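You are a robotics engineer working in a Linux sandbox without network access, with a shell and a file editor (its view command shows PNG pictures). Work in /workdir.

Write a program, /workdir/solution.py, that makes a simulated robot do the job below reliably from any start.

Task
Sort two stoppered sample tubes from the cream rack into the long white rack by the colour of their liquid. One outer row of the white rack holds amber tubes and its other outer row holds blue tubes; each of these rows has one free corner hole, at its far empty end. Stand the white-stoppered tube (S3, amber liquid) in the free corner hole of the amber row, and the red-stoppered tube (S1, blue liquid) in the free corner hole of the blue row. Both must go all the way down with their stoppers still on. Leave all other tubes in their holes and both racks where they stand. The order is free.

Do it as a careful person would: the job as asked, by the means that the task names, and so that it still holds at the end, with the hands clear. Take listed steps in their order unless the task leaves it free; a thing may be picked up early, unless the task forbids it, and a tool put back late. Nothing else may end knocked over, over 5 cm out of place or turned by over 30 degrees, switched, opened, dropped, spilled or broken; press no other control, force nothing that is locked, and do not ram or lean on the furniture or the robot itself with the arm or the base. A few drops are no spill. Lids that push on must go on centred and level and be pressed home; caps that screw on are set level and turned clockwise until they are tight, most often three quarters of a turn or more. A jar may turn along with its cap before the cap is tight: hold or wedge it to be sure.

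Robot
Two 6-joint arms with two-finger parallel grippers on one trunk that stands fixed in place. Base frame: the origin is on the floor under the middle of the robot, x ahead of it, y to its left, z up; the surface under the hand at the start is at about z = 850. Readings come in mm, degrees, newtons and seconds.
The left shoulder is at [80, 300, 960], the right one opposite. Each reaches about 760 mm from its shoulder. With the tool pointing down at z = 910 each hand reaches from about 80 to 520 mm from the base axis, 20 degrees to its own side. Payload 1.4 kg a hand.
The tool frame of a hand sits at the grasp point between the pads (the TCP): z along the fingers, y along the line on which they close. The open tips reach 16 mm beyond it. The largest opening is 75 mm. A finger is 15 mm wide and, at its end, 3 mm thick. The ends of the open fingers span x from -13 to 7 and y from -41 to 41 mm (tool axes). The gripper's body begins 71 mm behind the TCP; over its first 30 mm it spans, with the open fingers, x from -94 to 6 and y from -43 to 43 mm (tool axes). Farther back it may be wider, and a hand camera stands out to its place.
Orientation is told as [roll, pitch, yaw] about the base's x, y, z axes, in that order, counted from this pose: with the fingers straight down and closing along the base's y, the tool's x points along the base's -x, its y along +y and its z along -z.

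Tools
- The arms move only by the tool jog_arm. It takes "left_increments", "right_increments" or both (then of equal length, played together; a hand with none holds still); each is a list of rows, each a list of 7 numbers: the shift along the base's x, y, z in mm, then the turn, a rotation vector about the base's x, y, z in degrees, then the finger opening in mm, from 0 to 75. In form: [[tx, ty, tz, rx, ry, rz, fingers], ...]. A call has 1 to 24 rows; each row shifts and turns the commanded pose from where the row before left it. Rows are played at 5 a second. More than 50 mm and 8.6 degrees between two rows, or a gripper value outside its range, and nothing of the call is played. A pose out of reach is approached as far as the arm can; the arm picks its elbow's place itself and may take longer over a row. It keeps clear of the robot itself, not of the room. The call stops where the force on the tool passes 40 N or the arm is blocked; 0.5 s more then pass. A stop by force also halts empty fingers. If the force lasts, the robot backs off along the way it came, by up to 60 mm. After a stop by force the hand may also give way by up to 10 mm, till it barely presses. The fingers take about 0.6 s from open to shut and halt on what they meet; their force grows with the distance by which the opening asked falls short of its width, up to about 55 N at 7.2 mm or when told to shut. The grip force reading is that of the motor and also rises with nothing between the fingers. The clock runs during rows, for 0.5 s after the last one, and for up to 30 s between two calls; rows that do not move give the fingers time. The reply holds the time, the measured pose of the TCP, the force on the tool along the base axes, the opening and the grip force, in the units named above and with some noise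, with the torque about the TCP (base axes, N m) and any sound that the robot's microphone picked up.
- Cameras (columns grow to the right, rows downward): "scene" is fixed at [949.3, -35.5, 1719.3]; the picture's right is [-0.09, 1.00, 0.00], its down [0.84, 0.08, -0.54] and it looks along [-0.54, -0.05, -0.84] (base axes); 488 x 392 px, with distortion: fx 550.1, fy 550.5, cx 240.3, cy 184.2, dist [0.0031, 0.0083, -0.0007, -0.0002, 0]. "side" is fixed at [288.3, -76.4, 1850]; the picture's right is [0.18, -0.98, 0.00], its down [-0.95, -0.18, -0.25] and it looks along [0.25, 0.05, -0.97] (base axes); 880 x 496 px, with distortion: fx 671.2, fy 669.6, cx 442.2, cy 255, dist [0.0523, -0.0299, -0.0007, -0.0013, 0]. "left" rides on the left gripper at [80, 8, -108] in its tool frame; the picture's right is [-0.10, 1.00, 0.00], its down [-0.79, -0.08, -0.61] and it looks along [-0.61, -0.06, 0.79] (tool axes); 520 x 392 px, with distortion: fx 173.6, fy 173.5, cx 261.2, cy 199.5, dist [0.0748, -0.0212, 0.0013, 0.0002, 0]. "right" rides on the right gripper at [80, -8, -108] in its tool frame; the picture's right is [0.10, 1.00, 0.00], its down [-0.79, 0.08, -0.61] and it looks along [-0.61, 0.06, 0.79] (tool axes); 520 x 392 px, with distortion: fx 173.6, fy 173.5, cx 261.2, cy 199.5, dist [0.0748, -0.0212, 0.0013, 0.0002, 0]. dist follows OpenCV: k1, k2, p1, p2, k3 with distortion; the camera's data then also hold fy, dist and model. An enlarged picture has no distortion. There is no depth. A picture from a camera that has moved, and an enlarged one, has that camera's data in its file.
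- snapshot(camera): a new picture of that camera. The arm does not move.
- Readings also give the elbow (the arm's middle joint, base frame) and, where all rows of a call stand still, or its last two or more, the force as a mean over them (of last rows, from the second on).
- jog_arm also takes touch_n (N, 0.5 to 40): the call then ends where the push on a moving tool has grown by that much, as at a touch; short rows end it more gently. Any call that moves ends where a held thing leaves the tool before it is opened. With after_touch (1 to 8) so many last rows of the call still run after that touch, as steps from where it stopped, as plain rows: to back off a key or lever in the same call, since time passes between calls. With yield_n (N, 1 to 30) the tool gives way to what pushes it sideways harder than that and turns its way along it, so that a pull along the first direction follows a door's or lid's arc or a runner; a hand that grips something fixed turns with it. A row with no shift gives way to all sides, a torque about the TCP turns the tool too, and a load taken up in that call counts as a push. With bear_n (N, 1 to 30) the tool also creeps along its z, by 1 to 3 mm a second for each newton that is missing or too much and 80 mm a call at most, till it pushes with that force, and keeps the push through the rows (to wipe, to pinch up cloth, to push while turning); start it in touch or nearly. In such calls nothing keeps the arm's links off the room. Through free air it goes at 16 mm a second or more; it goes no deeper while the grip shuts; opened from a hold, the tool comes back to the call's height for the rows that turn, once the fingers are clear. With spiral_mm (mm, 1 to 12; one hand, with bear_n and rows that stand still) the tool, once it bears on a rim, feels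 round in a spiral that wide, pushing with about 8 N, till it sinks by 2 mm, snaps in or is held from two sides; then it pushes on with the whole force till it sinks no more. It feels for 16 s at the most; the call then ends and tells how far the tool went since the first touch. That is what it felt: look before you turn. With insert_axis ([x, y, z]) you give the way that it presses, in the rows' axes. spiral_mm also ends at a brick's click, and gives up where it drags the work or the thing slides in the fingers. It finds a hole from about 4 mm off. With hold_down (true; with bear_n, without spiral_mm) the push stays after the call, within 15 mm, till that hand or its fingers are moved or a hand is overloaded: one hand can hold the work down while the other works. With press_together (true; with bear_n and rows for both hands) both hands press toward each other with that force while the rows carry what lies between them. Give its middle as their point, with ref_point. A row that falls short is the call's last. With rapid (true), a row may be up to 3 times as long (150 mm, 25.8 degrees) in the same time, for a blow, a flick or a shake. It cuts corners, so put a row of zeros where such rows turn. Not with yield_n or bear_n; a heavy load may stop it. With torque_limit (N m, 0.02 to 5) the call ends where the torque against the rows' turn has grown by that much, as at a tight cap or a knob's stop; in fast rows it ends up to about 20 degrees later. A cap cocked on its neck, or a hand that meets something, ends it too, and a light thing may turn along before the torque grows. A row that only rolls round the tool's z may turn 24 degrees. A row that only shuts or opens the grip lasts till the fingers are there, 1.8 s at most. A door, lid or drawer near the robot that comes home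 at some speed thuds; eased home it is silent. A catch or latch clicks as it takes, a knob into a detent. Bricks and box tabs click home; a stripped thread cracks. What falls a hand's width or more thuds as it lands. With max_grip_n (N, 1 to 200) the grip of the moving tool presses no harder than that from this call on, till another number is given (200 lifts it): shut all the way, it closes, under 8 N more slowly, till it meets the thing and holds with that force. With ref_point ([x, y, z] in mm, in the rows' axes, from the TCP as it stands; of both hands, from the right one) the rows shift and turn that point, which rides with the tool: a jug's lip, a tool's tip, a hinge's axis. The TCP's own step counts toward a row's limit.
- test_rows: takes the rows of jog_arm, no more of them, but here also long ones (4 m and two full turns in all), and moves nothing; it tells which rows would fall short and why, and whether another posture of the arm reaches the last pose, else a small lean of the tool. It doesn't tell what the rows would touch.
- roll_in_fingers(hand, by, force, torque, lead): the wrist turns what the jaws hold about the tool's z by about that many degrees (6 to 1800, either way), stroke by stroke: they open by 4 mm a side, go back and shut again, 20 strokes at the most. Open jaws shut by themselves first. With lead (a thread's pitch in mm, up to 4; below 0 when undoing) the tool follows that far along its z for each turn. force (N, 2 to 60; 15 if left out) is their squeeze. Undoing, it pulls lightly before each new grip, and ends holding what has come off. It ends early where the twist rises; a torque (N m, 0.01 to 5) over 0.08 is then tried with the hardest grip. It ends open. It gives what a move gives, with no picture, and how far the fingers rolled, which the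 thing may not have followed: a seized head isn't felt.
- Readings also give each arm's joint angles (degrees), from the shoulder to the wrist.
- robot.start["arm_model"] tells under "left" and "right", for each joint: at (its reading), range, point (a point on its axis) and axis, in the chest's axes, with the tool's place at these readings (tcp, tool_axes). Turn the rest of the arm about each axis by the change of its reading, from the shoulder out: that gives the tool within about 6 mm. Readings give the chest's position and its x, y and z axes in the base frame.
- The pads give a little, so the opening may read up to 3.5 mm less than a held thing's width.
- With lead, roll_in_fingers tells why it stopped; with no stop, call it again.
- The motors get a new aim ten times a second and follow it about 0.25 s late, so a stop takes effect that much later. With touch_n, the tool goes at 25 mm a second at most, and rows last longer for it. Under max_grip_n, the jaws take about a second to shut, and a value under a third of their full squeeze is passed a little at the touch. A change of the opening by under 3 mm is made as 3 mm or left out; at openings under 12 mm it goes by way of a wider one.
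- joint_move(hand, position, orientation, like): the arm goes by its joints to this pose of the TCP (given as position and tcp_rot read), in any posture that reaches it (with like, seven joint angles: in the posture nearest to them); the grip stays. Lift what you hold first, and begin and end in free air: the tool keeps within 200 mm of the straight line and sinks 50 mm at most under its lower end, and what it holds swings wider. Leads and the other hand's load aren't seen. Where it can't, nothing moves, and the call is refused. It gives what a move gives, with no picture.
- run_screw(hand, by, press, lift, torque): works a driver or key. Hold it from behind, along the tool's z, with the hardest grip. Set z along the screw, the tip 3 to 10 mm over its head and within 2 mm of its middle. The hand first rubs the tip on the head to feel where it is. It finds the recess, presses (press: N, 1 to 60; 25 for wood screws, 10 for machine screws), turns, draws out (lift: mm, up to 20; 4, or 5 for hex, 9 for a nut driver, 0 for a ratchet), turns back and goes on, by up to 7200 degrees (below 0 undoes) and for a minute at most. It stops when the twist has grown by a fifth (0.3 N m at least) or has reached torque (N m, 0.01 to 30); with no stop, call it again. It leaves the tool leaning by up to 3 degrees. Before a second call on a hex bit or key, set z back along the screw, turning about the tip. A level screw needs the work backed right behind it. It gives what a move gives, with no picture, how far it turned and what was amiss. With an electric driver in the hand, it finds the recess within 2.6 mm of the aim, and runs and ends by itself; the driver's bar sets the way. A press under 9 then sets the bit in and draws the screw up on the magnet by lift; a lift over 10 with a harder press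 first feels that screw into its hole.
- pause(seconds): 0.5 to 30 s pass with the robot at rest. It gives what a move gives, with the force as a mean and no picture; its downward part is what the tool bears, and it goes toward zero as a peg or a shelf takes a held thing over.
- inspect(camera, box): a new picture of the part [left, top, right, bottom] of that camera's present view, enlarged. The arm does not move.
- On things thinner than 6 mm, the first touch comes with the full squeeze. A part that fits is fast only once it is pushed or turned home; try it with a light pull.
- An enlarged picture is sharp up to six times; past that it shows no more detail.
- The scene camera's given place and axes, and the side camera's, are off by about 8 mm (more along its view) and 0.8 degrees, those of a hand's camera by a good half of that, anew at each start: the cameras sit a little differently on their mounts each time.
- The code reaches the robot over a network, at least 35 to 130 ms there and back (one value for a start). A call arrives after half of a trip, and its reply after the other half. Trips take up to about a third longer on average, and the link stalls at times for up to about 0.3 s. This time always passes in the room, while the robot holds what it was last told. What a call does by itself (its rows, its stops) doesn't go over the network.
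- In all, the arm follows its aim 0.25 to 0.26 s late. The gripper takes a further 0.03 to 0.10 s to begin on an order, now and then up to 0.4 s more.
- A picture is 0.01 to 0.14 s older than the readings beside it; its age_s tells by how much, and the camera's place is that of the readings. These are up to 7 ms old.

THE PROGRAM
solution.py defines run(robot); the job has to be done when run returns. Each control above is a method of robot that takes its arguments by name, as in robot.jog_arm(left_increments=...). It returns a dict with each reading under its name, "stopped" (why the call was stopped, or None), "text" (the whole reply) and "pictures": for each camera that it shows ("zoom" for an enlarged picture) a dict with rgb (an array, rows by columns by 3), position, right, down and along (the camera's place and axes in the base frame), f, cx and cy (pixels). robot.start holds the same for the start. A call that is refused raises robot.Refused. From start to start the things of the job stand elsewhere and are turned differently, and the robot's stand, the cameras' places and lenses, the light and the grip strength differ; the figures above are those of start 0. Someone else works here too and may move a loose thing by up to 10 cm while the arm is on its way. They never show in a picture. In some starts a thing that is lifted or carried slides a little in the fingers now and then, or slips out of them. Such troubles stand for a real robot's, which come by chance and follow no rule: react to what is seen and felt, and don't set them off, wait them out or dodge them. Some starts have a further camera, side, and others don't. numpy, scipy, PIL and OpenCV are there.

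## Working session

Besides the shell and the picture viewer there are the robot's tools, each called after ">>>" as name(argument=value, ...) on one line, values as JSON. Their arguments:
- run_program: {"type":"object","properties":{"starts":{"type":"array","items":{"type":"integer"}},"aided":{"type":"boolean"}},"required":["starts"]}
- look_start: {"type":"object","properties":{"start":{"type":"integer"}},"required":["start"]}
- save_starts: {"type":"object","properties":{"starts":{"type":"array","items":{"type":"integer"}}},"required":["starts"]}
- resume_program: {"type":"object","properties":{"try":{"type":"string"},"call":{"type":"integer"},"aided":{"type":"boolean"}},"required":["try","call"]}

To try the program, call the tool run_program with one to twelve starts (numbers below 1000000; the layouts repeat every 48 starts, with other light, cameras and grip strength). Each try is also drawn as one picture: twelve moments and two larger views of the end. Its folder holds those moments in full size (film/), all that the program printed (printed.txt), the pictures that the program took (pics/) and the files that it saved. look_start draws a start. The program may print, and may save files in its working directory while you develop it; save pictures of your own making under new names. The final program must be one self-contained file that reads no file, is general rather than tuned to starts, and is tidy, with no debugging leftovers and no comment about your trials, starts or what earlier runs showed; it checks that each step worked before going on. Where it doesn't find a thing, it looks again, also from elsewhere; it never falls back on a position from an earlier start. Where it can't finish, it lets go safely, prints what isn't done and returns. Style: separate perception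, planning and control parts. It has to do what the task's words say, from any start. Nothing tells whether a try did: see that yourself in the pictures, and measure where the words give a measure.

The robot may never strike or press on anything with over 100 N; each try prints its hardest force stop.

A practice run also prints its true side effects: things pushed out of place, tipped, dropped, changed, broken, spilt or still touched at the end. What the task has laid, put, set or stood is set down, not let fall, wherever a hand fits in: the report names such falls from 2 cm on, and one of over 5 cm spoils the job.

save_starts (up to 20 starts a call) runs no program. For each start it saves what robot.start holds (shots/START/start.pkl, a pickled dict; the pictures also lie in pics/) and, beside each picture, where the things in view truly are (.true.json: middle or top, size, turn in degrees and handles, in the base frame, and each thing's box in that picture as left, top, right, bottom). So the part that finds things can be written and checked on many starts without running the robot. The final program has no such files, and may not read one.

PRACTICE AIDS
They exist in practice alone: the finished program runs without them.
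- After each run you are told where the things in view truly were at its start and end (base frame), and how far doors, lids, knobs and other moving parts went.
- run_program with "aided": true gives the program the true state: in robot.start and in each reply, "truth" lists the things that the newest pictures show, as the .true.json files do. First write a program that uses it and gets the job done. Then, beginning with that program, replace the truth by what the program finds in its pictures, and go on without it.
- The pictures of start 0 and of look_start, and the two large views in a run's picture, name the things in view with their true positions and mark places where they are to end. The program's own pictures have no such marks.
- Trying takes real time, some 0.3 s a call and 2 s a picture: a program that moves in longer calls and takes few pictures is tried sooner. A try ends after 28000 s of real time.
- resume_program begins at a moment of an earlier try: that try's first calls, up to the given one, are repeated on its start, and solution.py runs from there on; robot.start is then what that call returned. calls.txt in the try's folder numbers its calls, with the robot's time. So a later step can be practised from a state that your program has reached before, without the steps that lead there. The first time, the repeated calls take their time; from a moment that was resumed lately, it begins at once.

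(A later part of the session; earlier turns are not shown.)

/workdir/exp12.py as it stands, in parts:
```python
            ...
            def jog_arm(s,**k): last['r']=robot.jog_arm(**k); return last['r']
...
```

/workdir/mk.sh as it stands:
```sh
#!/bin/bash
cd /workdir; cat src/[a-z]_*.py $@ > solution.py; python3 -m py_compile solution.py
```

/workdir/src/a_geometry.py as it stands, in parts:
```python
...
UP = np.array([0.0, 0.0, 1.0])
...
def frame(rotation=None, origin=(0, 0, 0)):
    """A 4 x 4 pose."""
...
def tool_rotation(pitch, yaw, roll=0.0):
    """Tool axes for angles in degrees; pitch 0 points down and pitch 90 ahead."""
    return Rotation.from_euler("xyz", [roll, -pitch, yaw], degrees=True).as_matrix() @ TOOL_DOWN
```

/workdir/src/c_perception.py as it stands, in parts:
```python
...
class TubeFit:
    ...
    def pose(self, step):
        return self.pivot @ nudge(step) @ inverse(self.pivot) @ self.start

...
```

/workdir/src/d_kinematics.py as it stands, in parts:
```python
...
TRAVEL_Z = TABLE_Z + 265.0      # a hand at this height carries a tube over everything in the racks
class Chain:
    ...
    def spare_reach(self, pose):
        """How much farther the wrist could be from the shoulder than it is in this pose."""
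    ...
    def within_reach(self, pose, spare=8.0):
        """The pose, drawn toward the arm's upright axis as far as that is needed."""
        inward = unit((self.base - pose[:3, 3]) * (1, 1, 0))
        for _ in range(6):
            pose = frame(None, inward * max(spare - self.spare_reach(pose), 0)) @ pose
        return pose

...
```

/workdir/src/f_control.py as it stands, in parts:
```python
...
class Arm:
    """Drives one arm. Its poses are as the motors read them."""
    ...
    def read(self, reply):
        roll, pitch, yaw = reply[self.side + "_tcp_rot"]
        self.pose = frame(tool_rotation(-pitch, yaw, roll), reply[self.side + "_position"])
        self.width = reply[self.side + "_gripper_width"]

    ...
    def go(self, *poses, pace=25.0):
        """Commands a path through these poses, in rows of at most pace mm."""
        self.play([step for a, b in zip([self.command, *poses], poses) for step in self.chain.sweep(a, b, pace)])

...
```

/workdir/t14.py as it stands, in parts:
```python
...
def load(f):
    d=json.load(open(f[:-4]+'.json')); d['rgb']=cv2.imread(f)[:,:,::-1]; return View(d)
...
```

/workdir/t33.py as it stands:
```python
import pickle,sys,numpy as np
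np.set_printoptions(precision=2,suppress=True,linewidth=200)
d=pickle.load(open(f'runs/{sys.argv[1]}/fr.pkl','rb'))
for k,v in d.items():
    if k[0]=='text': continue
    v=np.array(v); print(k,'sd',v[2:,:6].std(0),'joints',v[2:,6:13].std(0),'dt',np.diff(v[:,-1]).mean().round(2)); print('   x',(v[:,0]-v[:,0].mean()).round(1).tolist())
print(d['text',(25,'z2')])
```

>>> run_program(starts=[3], aided=true)

```text
start 3: the program ran to its end; ended at 185 s after 188 calls; force stops 0; side effects: none; picture: runs/034_start3/film.png
truly, at the start (base frame, mm): sample tube middle [533.0, 204.0, 905.0], turned -90.0 degrees; white rack back row hole 15 top [743.0, -156.0, 887.0], turned -90.0 degrees; sample tube middle [533.0, 256.0, 905.0], turned -90.0 degrees; white rack front row hole 1 top [677.0, 56.0, 887.0], turned -90.0 degrees; tube stopper middle [533.0, 256.0, 957.0], turned -90.0 degrees; glass test tube middle [558.0, 229.0, 905.0], turned -90.0 degrees; tube stopper middle [533.0, 204.0, 957.0], turned -90.0 degrees; cream tube rack middle [546.0, 190.0, 881.0], turned -90.0 degrees; glass test tube middle [558.0, 178.0, 905.0], turned -90.0 degrees; blank tube middle [533.0, 126.0, 905.0], turned -90.0 degrees; glass test tube middle [679.0, -156.0, 937.0], turned -90.0 degrees; glass test tube middle [679.0, -141.0, 937.0], turned -90.0 degrees; glass test tube middle [679.0, -126.0, 937.0], turned -90.0 degrees; glass test tube middle [679.0, -111.0, 937.0], turned -90.0 degrees; vortex mixer speed dial middle [578.0, 598.0, 883.0], turned to 0.0 degrees (shut 0.0, open 140.0); glass test tube middle [678.0, -95.0, 937.0], turned -90.0 degrees
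truly, at the end (base frame, mm): sample tube middle [533.0, 204.0, 905.0], turned -90.0 degrees; white rack back row hole 15 top [743.0, -156.0, 887.0], turned -90.0 degrees; sample tube middle [533.0, 256.0, 905.0], turned -90.0 degrees; white rack front row hole 1 top [677.0, 56.0, 887.0], turned -90.0 degrees; tube stopper middle [533.0, 256.0, 957.0], turned -90.0 degrees; tube stopper middle [533.0, 204.0, 957.0], turned -90.0 degrees; glass test tube middle [558.0, 229.0, 905.0], turned -90.0 degrees; glass test tube middle [679.0, -156.0, 937.0], turned -90.0 degrees; cream tube rack middle [546.0, 190.0, 881.0], turned -90.0 degrees; glass test tube middle [679.0, -141.0, 937.0], turned -90.0 degrees; glass test tube middle [558.0, 178.0, 905.0], turned -90.0 degrees; glass test tube middle [679.0, -126.0, 937.0], turned -90.0 degrees; glass test tube middle [679.0, -111.0, 937.0], turned -90.0 degrees; blank tube middle [533.0, 126.0, 905.0], turned -90.0 degrees; glass test tube middle [678.0, -95.0, 937.0], turned -90.0 degrees; glass test tube middle [678.0, -80.0, 937.0], turned -90.0 degrees
truly, parts that move: vortex mixer speed dial turns from 0 (shut) to 140 (open) degrees: 0 at the start, 0 to 0 on the way, 0 at the end
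```

```bash
cd /workdir; python t33.py 034_start3
```

```text
(120, 'z1') sd [0.12 0.09 0.12 0.05 0.   0.  ] joints [0.   0.05 0.   0.03 0.04 0.   0.  ] dt 0.78
   x [-0.2, -0.1, -0.1, -0.1, -0.0, -0.0, -0.0, 0.0, 0.0, 0.0, 0.1, 0.1, 0.1, 0.2]
(120, 'z2') sd [0.1  0.06 0.16 0.   0.04 0.05] joints [0.   0.03 0.   0.04 0.   0.   0.  ] dt 0.98
   x [-0.1, -0.1, 0.0, -0.2, -0.2, -0.1, -0.1, -0.1, 0.0, 0.0, 0.0, 0.0, 0.1, 0.1]
(120, 'z6') sd [0.18 0.11 0.1  0.04 0.   0.  ] joints [0.05 0.03 0.   0.05 0.   0.   0.  ] dt 1.78
   x [-0.3, -0.3, -0.2, -0.2, -0.2, -0.0, -0.0, 0.1, 0.1, 0.1, 0.2, 0.2, 0.3, 0.3]
(120, 'tiny') sd [0.19 0.21 0.2  0.   0.04 0.  ] joints [0.05 0.05 0.   0.04 0.05 0.03 0.05] dt 0.78
   x [-0.5, -0.4, -0.2, -0.2, -0.0, -0.0, 0.1, 0.1, 0.2, 0.3, 0.3, 0.3, 0.3, 0.4]
(120, 'touch') sd [0.26 0.34 0.22 0.04 0.09 0.04] joints [0.04 0.04 0.   0.05 0.11 0.04 0.03] dt 0.78
   x [-0.3, -0.3, -0.2, -0.1, -0.1, -0.1, -0.1, -0.1, -0.0, 0.1, 0.1, 0.1, 0.6, 0.6]
(120, 'yield') sd [0.25 0.05 0.3  0.05 0.05 0.  ] joints [0.   0.05 0.   0.   0.1  0.03 0.  ] dt 0.78
   x [-0.2, -0.2, -0.2, -0.2, -0.2, -0.2, -0.2, 0.3, 0.3, 0.3, 0.3, 0.3, 0.3, 0.3]
(120, 'other') sd [0.05 0.04 0.04 0.04 0.   0.  ] joints [0. 0. 0. 0. 0. 0. 0.] dt 0.77
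   x [0.0, 0.0, 0.0, 0.0, 0.0, -0.1, -0.1, -0.1]
(25, 'z1') sd [0.06 0.07 0.19 0.04 0.04 0.05] joints [0.   0.   0.   0.05 0.05 0.   0.  ] dt 0.78
   x [-0.1, -0.1, -0.1, -0.0, -0.0, -0.0, -0.0, -0.0, -0.0, -0.0, -0.0, 0.1, 0.1, 0.1]
(25, 'z2') sd [0.11 0.08 0.22 0.   0.   0.05] joints [0.04 0.03 0.   0.05 0.   0.   0.  ] dt 0.98
   x [-0.2, -0.2, -0.2, -0.1, -0.0, -0.0, -0.0, -0.0, 0.1, 0.1, 0.1, 0.1, 0.2, 0.2]
(25, 'z6') sd [0.11 0.09 0.17 0.05 0.04 0.  ] joints [0.   0.05 0.   0.07 0.   0.   0.  ] dt 1.78
   x [-0.1, -0.2, -0.1, -0.1, -0.1, -0.0, -0.0, -0.0, 0.1, 0.1, 0.1, 0.2, 0.2, 0.2]
(25, 'tiny') sd [0.64 0.46 0.41 0.03 0.08 0.05] joints [0.06 0.16 0.   0.25 0.1  0.03 0.  ] dt 0.78
   x [-0.7, -1.0, -1.0, -0.9, -0.9, 0.6, 0.6, 0.7, 0.8, 0.5, 0.2, 0.2, 0.3, 0.4]
(25, 'touch') sd [0.05 0.25 0.11 0.   0.04 0.  ] joints [0.   0.   0.   0.05 0.05 0.   0.  ] dt 0.78
   x [-0.0, -0.0, -0.0, -0.0, -0.0, -0.0, -0.0, -0.0, 0.1, 0.1, 0.1, 0.1, 0.1, 0.1]
(25, 'yield') sd [0.08 0.21 0.75 0.04 0.07 0.03] joints [0.   0.   0.   0.07 0.04 0.   0.  ] dt 0.78
   x [0.1, 0.1, 0.1, -0.2, 0.0, -0.1, -0.1, -0.1, 0.0, 0.0, 0.0, 0.0, 0.0, 0.1]
(25, 'other') sd [0.05 0.   0.07 0.   0.   0.  ] joints [0. 0. 0. 0. 0. 0. 0.] dt 0.79
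   x [-0.0, -0.0, -0.0, -0.0, -0.0, 0.1, 0.1, 0.1]
time_s: 120.7
left_position: [398.0, 302.9, 905.0]
left_tcp_rot: [0.3, 0.3, 0.0]
left_wrist_force: [0.5, 0.6, -1.2]
left_mean force: [0.74, -0.12, -1.47]
left_wrist_torque: [0.0, -0.06, -0.03]
left_gripper_width: 74.9
left_finger_force: 0.0
left_joint angles: [-0.3, 26.2, 0.0, 89.3, 64.7, 90.3, -0.2]
left_elbow: [197.0, 301.0, 1197.0]
right_position: [712.4, -300.4, 1074.3]
right_tcp_rot: [0.0, -70.6, 8.0]
right_wrist_force: [-6.9, 0.2, -2.7]
right_mean force: [-6.84, -0.17, -2.39]
right_wrist_torque: [0.01, -0.04, 0.04]
right_gripper_width: 74.9
right_finger_force: 0.1
right_joint angles: [-2.2, 40.8, 0.0, 54.8, 14.1, 80.4, -3.4]
right_elbow: [252.0, -307.0, 1160.1]
right joints allow a turn about the tool's z of: [120.0, -110.0]
chest position: [0.0, -0.0, 960.0]
chest axes: [[1.0, 0.0, 0.0], [0.0, 1.0, 0.0], [0.0, 0.0, 1.0]]
```

```bash
cd /workdir; python - <<'EOF'
import pickle,sys,numpy as np
np.set_printoptions(precision=2,suppress=True,linewidth=200)
d=pickle.load(open(f'runs/034_start3/fr.pkl','rb'))
for k in [(25,'z6'),(25,'tiny'),(25,'touch'),(25,'yield')]:
    v=np.array(d[k]); print(k)
    for r in v[(9 if k[1]=='z6' else 0):]: print(*r[[0,1,2,4]],'|',*r[[6,7,9,10,11]],'|',*r[13:16])
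EOF
```

```text
(25, 'z6')
712.8 -300.0 1074.7 -70.6 | -2.2 40.9 54.6 14.2 80.4 | -5.2 0.1 -2.2
712.8 -300.0 1074.7 -70.6 | -2.2 40.9 54.5 14.2 80.4 | -5.0 0.6 -1.5
712.9 -299.9 1074.8 -70.7 | -2.2 40.9 54.5 14.2 80.4 | -6.1 0.5 -1.5
712.9 -299.9 1074.8 -70.7 | -2.2 40.9 54.5 14.2 80.4 | -5.0 -0.5 -1.0
712.9 -299.9 1074.8 -70.7 | -2.2 40.9 54.5 14.2 80.4 | -4.7 0.4 -2.3
(25, 'tiny')
712.9 -299.7 1074.8 -70.7 | -2.2 40.9 54.5 14.2 80.4 | -4.0 -0.8 -1.4
712.6 -299.8 1075.3 -70.7 | -2.2 41.0 54.3 14.4 80.4 | -7.8 0.3 -2.7
712.6 -299.8 1075.3 -70.7 | -2.2 41.0 54.3 14.4 80.4 | -7.6 0.1 -1.9
712.7 -299.8 1075.4 -70.7 | -2.2 41.0 54.2 14.4 80.4 | -8.1 -0.3 -2.8
712.7 -299.9 1075.3 -70.7 | -2.2 41.0 54.2 14.4 80.4 | -8.4 0.5 -2.1
714.2 -300.0 1075.4 -70.7 | -2.2 41.3 53.7 14.5 80.4 | -8.9 0.6 -3.5
714.2 -300.0 1075.6 -70.8 | -2.2 41.3 53.7 14.5 80.4 | -8.3 -0.2 -2.3
714.3 -300.2 1075.9 -70.8 | -2.2 41.4 53.6 14.6 80.4 | -1.6 -1.0 1.0
714.4 -300.4 1075.7 -70.8 | -2.3 41.4 53.6 14.6 80.4 | 1.3 0.7 1.2
714.1 -299.2 1075.1 -70.7 | -2.1 41.4 53.7 14.6 80.5 | -12.0 0.9 -3.7
713.8 -300.5 1075.0 -70.6 | -2.3 41.3 53.7 14.6 80.4 | -4.6 0.6 -0.7
713.8 -300.7 1074.6 -70.6 | -2.3 41.4 53.7 14.6 80.4 | -10.2 -0.1 -2.5
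713.9 -300.3 1074.8 -70.6 | -2.2 41.4 53.6 14.7 80.4 | 2.0 -0.3 1.9
714.0 -301.0 1074.5 -70.6 | -2.3 41.4 53.7 14.7 80.4 | -2.4 -0.5 1.1
(25, 'touch')
714.0 -301.0 1074.5 -70.6 | -2.3 41.4 53.7 14.7 80.4 | -2.5 0.1 -1.1
714.0 -300.5 1074.7 -70.6 | -2.2 41.4 53.6 14.7 80.4 | -0.2 -0.1 0.8
714.0 -299.9 1074.3 -70.6 | -2.2 41.4 53.7 14.6 80.4 | -3.7 -0.6 -0.4
714.0 -299.9 1074.3 -70.6 | -2.2 41.4 53.7 14.6 80.4 | -3.5 0.9 -1.0
714.0 -299.9 1074.3 -70.6 | -2.2 41.4 53.7 14.6 80.4 | -3.8 0.4 -0.2
714.0 -299.8 1074.3 -70.6 | -2.2 41.4 53.7 14.6 80.4 | -2.1 -1.4 0.2
714.0 -299.8 1074.2 -70.6 | -2.2 41.4 53.7 14.6 80.4 | -2.8 0.1 -0.4
714.0 -299.7 1074.2 -70.6 | -2.2 41.4 53.7 14.6 80.4 | -5.2 -0.8 -1.3
714.1 -299.7 1074.2 -70.6 | -2.2 41.4 53.7 14.6 80.4 | -1.8 -0.2 0.5
714.1 -300.3 1074.3 -70.6 | -2.2 41.4 53.6 14.7 80.4 | 0.1 -0.6 1.2
714.1 -300.3 1074.2 -70.6 | -2.2 41.4 53.6 14.7 80.4 | 0.3 0.2 1.3
714.1 -300.3 1074.1 -70.5 | -2.2 41.4 53.6 14.7 80.4 | -0.4 -0.1 1.6
714.1 -300.3 1074.0 -70.5 | -2.2 41.4 53.6 14.7 80.4 | -1.0 -0.9 1.1
714.1 -300.3 1074.0 -70.5 | -2.2 41.4 53.6 14.7 80.4 | -1.0 0.1 0.1
(25, 'yield')
714.1 -300.3 1073.9 -70.5 | -2.2 41.5 53.6 14.7 80.4 | -0.7 -0.1 1.1
714.1 -300.3 1073.9 -70.5 | -2.2 41.5 53.6 14.7 80.4 | -0.8 -0.1 1.4
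714.1 -300.3 1073.8 -70.5 | -2.2 41.5 53.7 14.7 80.4 | 0.1 0.7 0.2
713.8 -300.6 1073.7 -70.5 | -2.2 41.5 53.7 14.7 80.4 | 1.0 -0.9 0.4
714.0 -300.0 1071.8 -70.3 | -2.2 41.5 53.9 14.6 80.4 | -4.0 0.6 -0.8
713.9 -300.0 1071.9 -70.3 | -2.2 41.5 53.9 14.6 80.4 | -1.0 -1.2 0.3
713.9 -300.0 1071.9 -70.3 | -2.2 41.5 53.9 14.6 80.4 | -0.2 -0.2 0.5
713.9 -300.0 1071.8 -70.3 | -2.2 41.5 53.9 14.6 80.4 | -0.8 -0.1 0.9
714.0 -300.0 1071.8 -70.3 | -2.2 41.5 53.9 14.6 80.4 | -0.8 0.8 0.2
714.0 -299.9 1071.7 -70.3 | -2.2 41.5 53.9 14.6 80.4 | -1.6 0.0 -0.6
714.0 -299.9 1071.7 -70.3 | -2.2 41.5 53.9 14.6 80.4 | -0.6 0.6 0.8
714.0 -299.9 1071.7 -70.3 | -2.2 41.5 53.9 14.6 80.4 | -0.3 0.0 0.9
714.0 -299.9 1071.6 -70.3 | -2.2 41.5 53.9 14.6 80.4 | -1.2 -0.1 0.6
714.1 -299.8 1071.6 -70.3 | -2.2 41.5 53.9 14.6 80.4 | 1.4 0.0 1.2
```

```bash
cd /workdir; cat > fr.py <<'EOF'

import pickle
def run(robot):
    a=Arm(robot,'right'); data={}
    a.go(frame(None,30*UP)@a.command, frame(tool_rotation(25,0),a.command[:3,3]+140*UP))
    a.go(frame(tool_rotation(70,0),a.chain.base+(470,0,TRAVEL_Z+10)))
    top=a.chain.within_reach(frame(tool_rotation(70,8),a.chain.base+(900,0,1110)),25)
    for name,n,dz,k in (('plain',3,.7,{}),('plain1',1,2.1,{}),('touch',3,.7,dict(touch_n=35)),('yield',3,.7,dict(yield_n=30)),('yield1',1,2.1,dict(yield_n=30)),('rapid',3,.7,dict(rapid=True)),('torque',3,.7,dict(torque_limit=4)),('yieldlow',3,.7,dict(yield_n=1))):
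        a.go(top); out=data[name]=[]
        for i in range(24):
            r=robot.jog_arm(right_increments=[[0,0,-dz,0,0,0,75]]*n,**k)
            a.read(r); a.command=frame(None,-n*dz*UP)@a.command
            out.append([*(a.command[:3,3]-a.pose[:3,3]),a.chain.spare_reach(a.pose)-a.chain.spare_reach(a.command),*r['right_tcp_rot'],*r['right_wrist_force'],r['time_s']])
            if r['stopped']: print(name,r['stopped'])
        data['text',name]=r['text']
    pickle.dump(data,open('fr.pkl','wb'))
EOF
./mk.sh fr.py; cat > t33.py <<'EOF'
import pickle,sys,numpy as np
np.set_printoptions(precision=2,suppress=True,linewidth=200)
d=pickle.load(open(f'runs/{sys.argv[1]}/fr.pkl','rb'))
for k,v in d.items():
    if k[0]=='text': continue
    v=np.array(v); print(k,'sd of diff',np.diff(v[2:,:-1],axis=0).std(0)/1.41,'dt',np.diff(v[:,-1]).mean().round(2)); print('   r',*(v[:,3]-v[:,3].mean()).round(1)); print('   y',*(v[:,1]-v[:,1].mean()).round(1))
EOF
```

```text
(no output)
```

>>> run_program(starts=[3], aided=true)

```text
start 3: the program ran to its end; ended at 223 s after 202 calls; force stops 0; side effects: none; picture: runs/035_start3/film.png
truly, at the start (base frame, mm): sample tube middle [533.0, 204.0, 905.0], turned -90.0 degrees; white rack back row hole 15 top [743.0, -156.0, 887.0], turned -90.0 degrees; sample tube middle [533.0, 256.0, 905.0], turned -90.0 degrees; white rack front row hole 1 top [677.0, 56.0, 887.0], turned -90.0 degrees; tube stopper middle [533.0, 256.0, 957.0], turned -90.0 degrees; glass test tube middle [558.0, 229.0, 905.0], turned -90.0 degrees; tube stopper middle [533.0, 204.0, 957.0], turned -90.0 degrees; cream tube rack middle [546.0, 190.0, 881.0], turned -90.0 degrees; glass test tube middle [558.0, 178.0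, 905.0], turned -90.0 degrees; blank tube middle [533.0, 126.0, 905.0], turned -90.0 degrees; glass test tube middle [679.0, -156.0, 937.0], turned -90.0 degrees; glass test tube middle [679.0, -141.0, 937.0], turned -90.0 degrees; glass test tube middle [679.0, -126.0, 937.0], turned -90.0 degrees; glass test tube middle [679.0, -111.0, 937.0], turned -90.0 degrees; vortex mixer speed dial middle [578.0, 598.0, 883.0], turned to 0.0 degrees (shut 0.0, open 140.0); glass test tube middle [678.0, -95.0, 937.0], turned -90.0 degrees
truly, at the end (base frame, mm): sample tube middle [533.0, 204.0, 905.0], turned -90.0 degrees; white rack back row hole 15 top [743.0, -156.0, 887.0], turned -90.0 degrees; sample tube middle [533.0, 256.0, 905.0], turned -90.0 degrees; white rack front row hole 1 top [677.0, 56.0, 887.0], turned -90.0 degrees; tube stopper middle [533.0, 256.0, 957.0], turned -90.0 degrees; glass test tube middle [679.0, -156.0, 937.0], turned -90.0 degrees; glass test tube middle [558.0, 229.0, 905.0], turned -90.0 degrees; tube stopper middle [533.0, 204.0, 957.0], turned -90.0 degrees; glass test tube middle [679.0, -141.0, 937.0], turned -90.0 degrees; cream tube rack middle [546.0, 190.0, 881.0], turned -90.0 degrees; glass test tube middle [679.0, -126.0, 937.0], turned -90.0 degrees; glass test tube middle [558.0, 178.0, 905.0], turned -90.0 degrees; glass test tube middle [679.0, -111.0, 937.0], turned -90.0 degrees; blank tube middle [533.0, 126.0, 905.0], turned -90.0 degrees; glass test tube middle [678.0, -95.0, 937.0], turned -90.0 degrees; glass test tube middle [678.0, -80.0, 937.0], turned -90.0 degrees
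truly, parts that move: vortex mixer speed dial turns from 0 (shut) to 140 (open) degrees: 0 at the start, 0 to 0 on the way, 0 at the end
```

```bash
cd /workdir; python t33.py 035_start3
```

```text
plain sd of diff [0.32 0.27 1.18 0.53 0.06 0.1  0.05 1.99 0.55 1.04] dt 1.18
   r -0.5 -0.5 -0.4 1.1 0.3 -0.8 0.7 -0.3 0.1 0.6 0.2 -0.6 -0.6 -0.0 0.2 0.6 -0.0 0.1 -0.1 -0.7 0.4 0.7 -0.1 -0.2
   y -0.7 -1.4 -0.7 -0.0 0.1 0.3 0.1 -0.2 0.3 0.4 0.3 -0.0 -0.0 0.4 -0.0 -0.0 -0.3 0.3 -0.4 0.3 0.2 0.6 0.5 0.3
plain1 sd of diff [0.25 0.29 1.66 0.4  0.07 0.16 0.07 3.16 0.48 1.28] dt 0.78
   r 0.1 -1.1 -0.7 0.7 0.6 1.1 1.0 0.2 0.8 0.3 0.8 -0.1 0.2 -0.2 -0.3 -0.2 -0.6 -0.3 -0.4 -0.6 0.2 -0.5 -0.8 -0.2
   y -0.5 -0.2 -0.2 -0.1 -0.3 -0.3 -0.1 0.4 0.3 0.3 0.6 0.7 0.2 0.2 0.2 -0.7 -0.0 0.3 0.4 0.4 -0.3 -0.4 0.3 -0.3
touch sd of diff [0.33 0.43 1.73 0.6  0.08 0.14 0.07 1.86 0.55 0.95] dt 1.19
   r 0.4 -0.6 -0.2 -1.1 0.3 0.0 -1.1 0.2 0.2 0.4 1.5 0.1 0.2 0.4 -0.2 0.5 1.1 -0.1 -0.4 -1.1 -1.5 -0.3 0.5 0.9
   y -1.7 -0.4 -0.2 -0.2 -0.1 -0.3 0.9 0.6 0.5 -0.2 0.0 0.5 0.4 0.4 -1.2 -0.5 0.5 -0.3 0.2 0.1 0.3 0.2 0.3 -0.4
yield sd of diff [0.23 0.39 0.95 0.32 0.05 0.08 0.05 2.63 0.44 0.97] dt 1.18
   r 0.5 -0.1 0.4 -0.3 -0.1 0.1 -0.1 0.0 -0.0 0.3 -0.2 -0.0 -0.4 -0.2 0.7 -0.2 -0.3 0.4 -0.3 -0.6 0.1 -0.0 -0.0 0.3
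   y 0.2 0.2 0.3 0.1 0.2 -0.1 -0.1 0.2 1.1 -0.1 0.3 -0.5 0.2 -0.0 -0.9 0.1 -0.1 -0.4 -0.2 -0.2 -0.1 0.3 -0.2 0.3
yield1 sd of diff [0.27 0.46 1.04 0.26 0.07 0.12 0.07 2.37 0.52 1.  ] dt 0.78
   r 0.4 0.3 0.5 0.3 0.1 -0.1 0.5 0.1 -0.5 -0.3 0.2 0.0 -0.1 -0.2 0.1 0.2 -0.5 0.2 0.1 -0.2 -0.2 -0.1 -0.6 -0.3
   y -0.4 -0.3 -0.3 0.3 -0.2 0.1 -0.6 -0.0 -0.1 0.3 -0.3 -0.0 -0.0 1.1 -0.2 0.3 -0.0 -0.1 1.1 -0.2 0.1 -0.1 -0.1 -0.3
rapid sd of diff [0.28 0.4  1.44 0.44 0.06 0.12 0.07 3.05 0.4  1.16] dt 1.18
   r -0.2 0.2 0.2 -0.5 -0.3 -0.3 0.6 0.6 1.1 0.0 0.3 0.5 -0.3 -0.1 0.6 0.4 -0.7 -0.6 0.0 -0.3 0.1 -0.7 0.0 -0.6
   y 0.2 0.2 0.2 -0.3 -0.1 0.1 -0.3 0.1 0.1 -0.8 0.1 0.4 0.2 0.1 -0.6 0.2 0.1 0.6 0.1 -0.4 0.1 -1.1 0.1 0.6
torque sd of diff [0.24 0.26 1.29 0.34 0.06 0.11 0.06 1.77 0.6  0.69] dt 1.18
   r 0.3 -0.4 -0.4 0.4 -0.1 0.8 0.9 0.4 0.2 -0.0 0.4 -0.6 -0.4 0.0 0.6 -0.2 -0.1 0.3 0.1 0.3 -0.2 -0.5 -0.9 -0.7
   y -1.2 -0.4 0.4 -0.0 0.4 -0.2 0.4 0.4 0.7 0.7 0.3 -0.1 0.4 -0.0 0.2 -0.3 -0.0 -0.2 -0.1 -0.2 -0.1 -0.4 -0.5 0.1
yieldlow sd of diff [0.24 0.45 0.84 0.22 0.05 0.09 0.03 3.18 0.45 1.01] dt 1.18
   r 0.5 0.7 0.4 0.1 0.1 0.0 0.2 0.2 0.1 -0.5 -0.3 -0.1 0.2 -0.1 -0.4 -0.5 -0.5 -0.4 0.4 -0.1 0.0 0.2 -0.1 -0.1
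   y 0.4 -0.2 0.0 1.1 -0.5 0.1 0.5 0.0 -0.3 -0.1 0.2 0.0 -0.9 0.0 0.1 0.2 -0.2 -0.1 0.1 -0.7 -0.2 -0.2 0.3 -0.5
```

```bash
cd /workdir; ls; wc -l src/*.py; cat mk.sh; cat src/f_control.py src/g_hand.py
```

```text
__pycache__
an1.py
an3.py
cal11.pkl
cal8.pkl
dbg.py
dev.py
exp1.py
exp10.py
exp11.py
exp12.py
exp13.py
exp2.py
exp3.py
exp4.py
exp5.py
exp6.py
exp7.py
exp8.py
exp9.py
exp_base.py
expb.py
expr.py
fr.py
geo1.py
geo2.py
geo3.py
geo_c.pkl
geo_init.pkl
geo_w.pkl
kin.py
lg.py
lm.py
m.sh
mk.sh
mont.py
pc.py
pics
plot.py
runs
shots
solution.py
solution_dbg_bak.py
src
start0
summ.py
t1.py
t10.py
t11.py
t12.py
t13.py
t14.py
t15.py
t16.py
t17.py
t18.py
t19.py
t2.py
t20.py
t21.py
t22.py
t23.py
t3.py
t30.py
t31.py
t32.py
t33.py
t34.py
t4.py
t5.py
t6.py
t7.py
t8.py
t9.py
t_fit.py
t_scan.py
tile.py
trk.py
v
   73 src/a_geometry.py
  156 src/b_models.py
  429 src/c_perception.py
   93 src/d_kinematics.py
   97 src/e_planner.py
   69 src/f_control.py
  163 src/g_hand.py
  156 src/h_skills.py
  165 src/i_job.py
 1401 total
#!/bin/bash
cd /workdir; cat src/[a-z]_*.py $@ > solution.py; python3 -m py_compile solution.py


# ----------------------------------------------------------------------------- control

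FIRM_GRIP = 14.0
SIDE_PUSH = np.array([1.5, 4.0])      # most lead, outward and across, that is used to centre a tube in a hole
CREEP_PACE = 0.8        # mm a row
GLASS_WIDTHS = (9.0, 12.2)      # what the opening reads when the pads are on a tube's glass


class Trouble(Exception):
    """A step didn't work out."""


class Arm:
    """Drives one arm. Its poses are as the motors read them."""

    def __init__(self, robot, side):
        self.robot, self.side = robot, side
        self.chain = Chain(robot.start, side)
        self.read(robot.start)
        self.command, self.opening = self.pose, 75.0

    def read(self, reply):
        roll, pitch, yaw = reply[self.side + "_tcp_rot"]
        self.pose = frame(tool_rotation(-pitch, yaw, roll), reply[self.side + "_position"])
        self.width = reply[self.side + "_gripper_width"]

    def play(self, commands, **options):
        """Commands these poses one after the other and reads where the arm got to."""
        steps = [difference(b, a) for a, b in zip([self.command, *commands], commands)]
        rows = [[*map(float, step[:3]), *map(float, np.degrees(step[3:])), float(self.opening)] for step in steps]
        for first in range(0, len(rows), 24):
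            reply = self.robot.jog_arm(**{self.side + "_increments": rows[first:first + 24]}, **options)
            self.read(reply)
            if reply["stopped"]:
                self.command = self.pose
                raise Trouble(f"the {self.side} arm was stopped: {reply['stopped']}")
            if "out of reach" in reply["text"]:     # the rest of the rows wasn't played
                self.command = self.pose
                return
        self.command = commands[-1]

    def go(self, *poses, pace=25.0):
        """Commands a path through these poses, in rows of at most pace mm."""
        self.play([step for a, b in zip([self.command, *poses], poses) for step in self.chain.sweep(a, b, pace)])

    def rise(self, height):
        """Lifts the hand straight up, and slowly, since a soft arm dips as it starts on a quick move."""
        self.go(self.chain.within_reach(frame(None, height * UP) @ self.command, -3.0), pace=2.0)

    def set_opening(self, opening):
        self.opening = opening
        self.play([self.command] * 2)

    def grip(self, force):
        rows = 3 if self.opening == 0 else 9
        self.opening = 0.0
        self.play([self.command] * rows, max_grip_n=force)

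    def lead(self):
        """How far the command lies ahead of the hand: outward from the arm's upright axis, across, and up."""
        return self.outward_axes().T @ (self.command[:3, 3] - self.pose[:3, 3])

    def outward_axes(self):
        return turn(np.radians(self.chain.bearing(self.pose[:3, 3])) * UP)

    def holding(self):
        return self.opening == 0 and self.width > GLASS_WIDTHS[0]


class Hand(Arm):
    """An arm that steers by its camera.

    The motors read a pose that is some way off, so each hand keeps its own places for the racks,
    and the tilt that sets the racks upright in its pictures.
    """

    def __init__(self, robot, side):
        super().__init__(robot, side)
        self.lens = View(robot.start["pictures"][side])
        self.mount = inverse(self.pose) @ self.lens.pose
        self.camera_y = self.mount[1, 3]
        self.tilt = np.eye(3)
        self.places = {}
        self.colour = None      # the sample in the fingers
        self.held = None        # and its pose on the tool

    def tool(self):
        return frame(self.tilt @ self.pose[:3, :3], self.pose[:3, 3])

    def camera(self):
        return self.tool() @ self.mount

    def tube_in(self, rack):
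        """The held tube's pose in a rack's frame."""
        return inverse(self.places[rack]) @ self.tool() @ self.held

    def zoom(self, points, margin=8.0):
        return enlarge(self.robot, self.side, self.lens, points, margin)

    def snapshot(self):
        return View(self.robot.snapshot(camera=self.side)["pictures"][self.side])

    def calibrate(self):
        """Finds where the camera sits on the tool; the fingers have to be open before something light."""
        tips = [[FINGER_EDGE, side * 42, z] for side in (-1, 1) for z in (-25, FINGER_REACH + 8)]
        mount = find_mount(self.zoom(apply(inverse(self.mount), tips)), self.mount, self.width)
        if mount is not None:
            self.mount = mount
        return mount is not None

    def note(self, rack, seen):
        """Takes in that the rack has this pose in the camera's frame."""
        self.tilt = turn_onto((self.pose @ self.mount @ seen)[:3, 2], UP)
        self.places[rack] = self.camera() @ seen

    def in_sight(self, rack, pose):
        """The points on a rack's edges that the camera has in view."""
        points = apply(pose, rack.edges[:, :3])
        return points[self.lens.inside(self.lens.pixels(points), -20)]

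    def locate(self, rack, wide=False):
        """Finds a rack near where it is expected; returns the picture and the rack's pose in it."""
        expected = inverse(self.camera()) @ self.places[rack]
        for swing in (0.2,) if wide else (0.0, 0.12):
            pose = fit_rack(self.snapshot(), rack, expected, swing)[0] if swing else expected
            points = self.in_sight(rack, pose)
            if len(points) < 60:
                continue
            if wide:
                points = np.r_[points, apply(pose, np.insert(rack.holes.reshape(-1, 2), 2, rack.seat + 115, axis=1))]
            view = self.zoom(points)
            pose, score = fit_rack(view, rack, pose, 0.02 if swing else 0.04)
            if score > GOOD_FIT:
                self.note(rack, pose)
                return view, pose
        raise Trouble(f"the {self.side} camera doesn't see the {rack.name} rack where it should be")

    def track(self, rack):
        """Follows a rack after a short move."""
        expected = inverse(self.camera()) @ self.places[rack]
        points = self.in_sight(rack, expected)
        if len(points) >= 60:
            pose, score = fit_rack(self.zoom(points), rack, expected, 0.0)
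            shift = apply(pose @ inverse(expected), points.mean(0)) - points.mean(0)
            if score > FAIR_FIT and np.linalg.norm(shift) < 4.0:
                return self.note(rack, pose)
        self.locate(rack)

    def fit_tube(self, parts, spread):
        """Finds how the tube lies in the fingers, from a picture of each of these stretches of it."""
        if not self.holding():
            raise Trouble("the tube has left the fingers")
        in_camera = inverse(self.mount) @ self.held
        sights = [(self.zoom(apply(in_camera, np.outer(part, UP)), 4.0), self.mount) for part in parts]
        axis = self.held[:3, 2]
        across = unit(np.cross((0, 1, 0), axis))
        pivot = frame(np.c_[across, np.cross(axis, across), axis], apply(self.held, 80 * UP))
        held, edges, liquid = TubeFit(sights, self.colour, self.held, pivot, (*spread, 0.001)).best()
        if edges < 0.45 or liquid < 0.1:
            return False
        self.held = held
        return True

    def measure_tube(self, afresh=False):
        """Measures the held tube by its two ends, after a view of all of it if it may lie far off."""
        ends = ((75, 118), (-14, 30)), (1.5, 0.5, 0.7, 0.005, 0.025)
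        if not afresh and self.fit_tube(*ends):
            return
        if not (self.fit_tube(((-25, 125),), (2.0, 1.0, 6.0, 0.03, 0.08)) and self.fit_tube(*ends)):
            raise Trouble("the tube doesn't show between the fingers")

    def sight(self, rack, points):
        """An enlarged picture of points in a rack's frame, and the camera's pose in that frame."""
        self.track(rack)
        pose = inverse(self.camera()) @ self.places[rack]
        return self.zoom(apply(pose, points), 4.0), inverse(pose)

    def cross_check(self, watcher, rack):
        """Measures the held tube against a rack with this hand's camera and another's, which gives its depth."""
        tube = self.tube_in(rack)
        sights = [hand.sight(rack, apply(tube, np.outer((-8, 118), UP))) for hand in (watcher, self)]
        spread = (1.2, 1.2, 1.5, 0.02, 0.02, 0.001)
        tube, edges, _ = TubeFit(sights, self.colour, tube, tube @ frame(None, 75 * UP), spread, rack.hidden).best()
        if edges < 0.35:
            raise Trouble("the two cameras don't agree on the tube")
        self.held = inverse(self.tool()) @ self.places[rack] @ tube

    def find_standing(self, slot, colour):
        """The pose, in its rack's frame, of a stoppered tube that stands in a slot; None if none shows there."""
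        seated = frame(None, (*slot.hole, slot.rack.seat))
        sights = [self.sight(slot.rack, apply(seated, np.outer((0, 145), UP)))]
        spread = (0.6, 0.6, 12.0, 0.012, 0.012, 0.001)
        tube, edges, liquid = TubeFit(sights, colour, seated, seated, spread, slot.rack.hidden).best()
        return tube if edges > 0.35 and liquid > 0.1 else None

    def watch(self, slot):
        """Goes to where the camera sees a slot and a tube over it from the side, clear of the other hand."""
        self.travel(look_pose(self.chain, slot_point(self.places, slot, slot.rack.top + 40), 370.0, 26.0))
        self.locate(slot.rack, wide=True)

    def as_read(self, pose, spare=0.0):
        """What to command for a pose, drawn into the arm's reach."""
        return self.chain.within_reach(frame(self.tilt.T @ pose[:3, :3], pose[:3, 3]), spare)

    def travel(self, pose):
        """Goes to a pose by way of a height at which nothing is in the way."""
        pose = self.as_read(pose)
        ends = [frame(end[:3, :3], (*end[:2, 3], max(end[2, 3], TRAVEL_Z))) for end in (self.command, pose)]
        self.go(*map(self.chain.within_reach, ends), pose)

    def look_at(self, slot, aside=0.0):
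        """Goes to where the camera has a slot's rack in full view, and finds the rack."""
        distance, dip = (280.0, 43.0) if self.holding() else (250.0, 35.0)
        self.travel(look_pose(self.chain, slot_point(self.places, slot, slot.rack.top), distance, dip, aside))
        return self.locate(slot.rack, wide=True)

    def steer(self, shift, spin=(0, 0, 0)):
        """Moves the command by a shift and a turn."""
        self.go(nudge(np.r_[shift, spin], self.command[:3, 3]) @ self.command, pace=15.0)

    def creep(self, shift, spin, about, pace):
        """Moves the command by a shift, and by a turn about a point, in rows of at most pace mm."""
        centre = self.command[:3, 3] + about - self.pose[:3, 3]
        count = int(np.ceil(max(np.linalg.norm(shift), 150 * np.linalg.norm(spin), 1.0) / pace))
        self.play([nudge(np.r_[shift, spin] * t, centre) @ self.command for t in np.arange(1, count + 1) / count])

    def approach(self, pose):
        """Moves by what lies between the tool, as it was last seen, and a pose."""
        error = difference(self.chain.within_reach(pose, -3.0), self.tool())
        self.steer(error[:3], error[3:] * (np.abs(error[3:]).max() > 0.008))
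```

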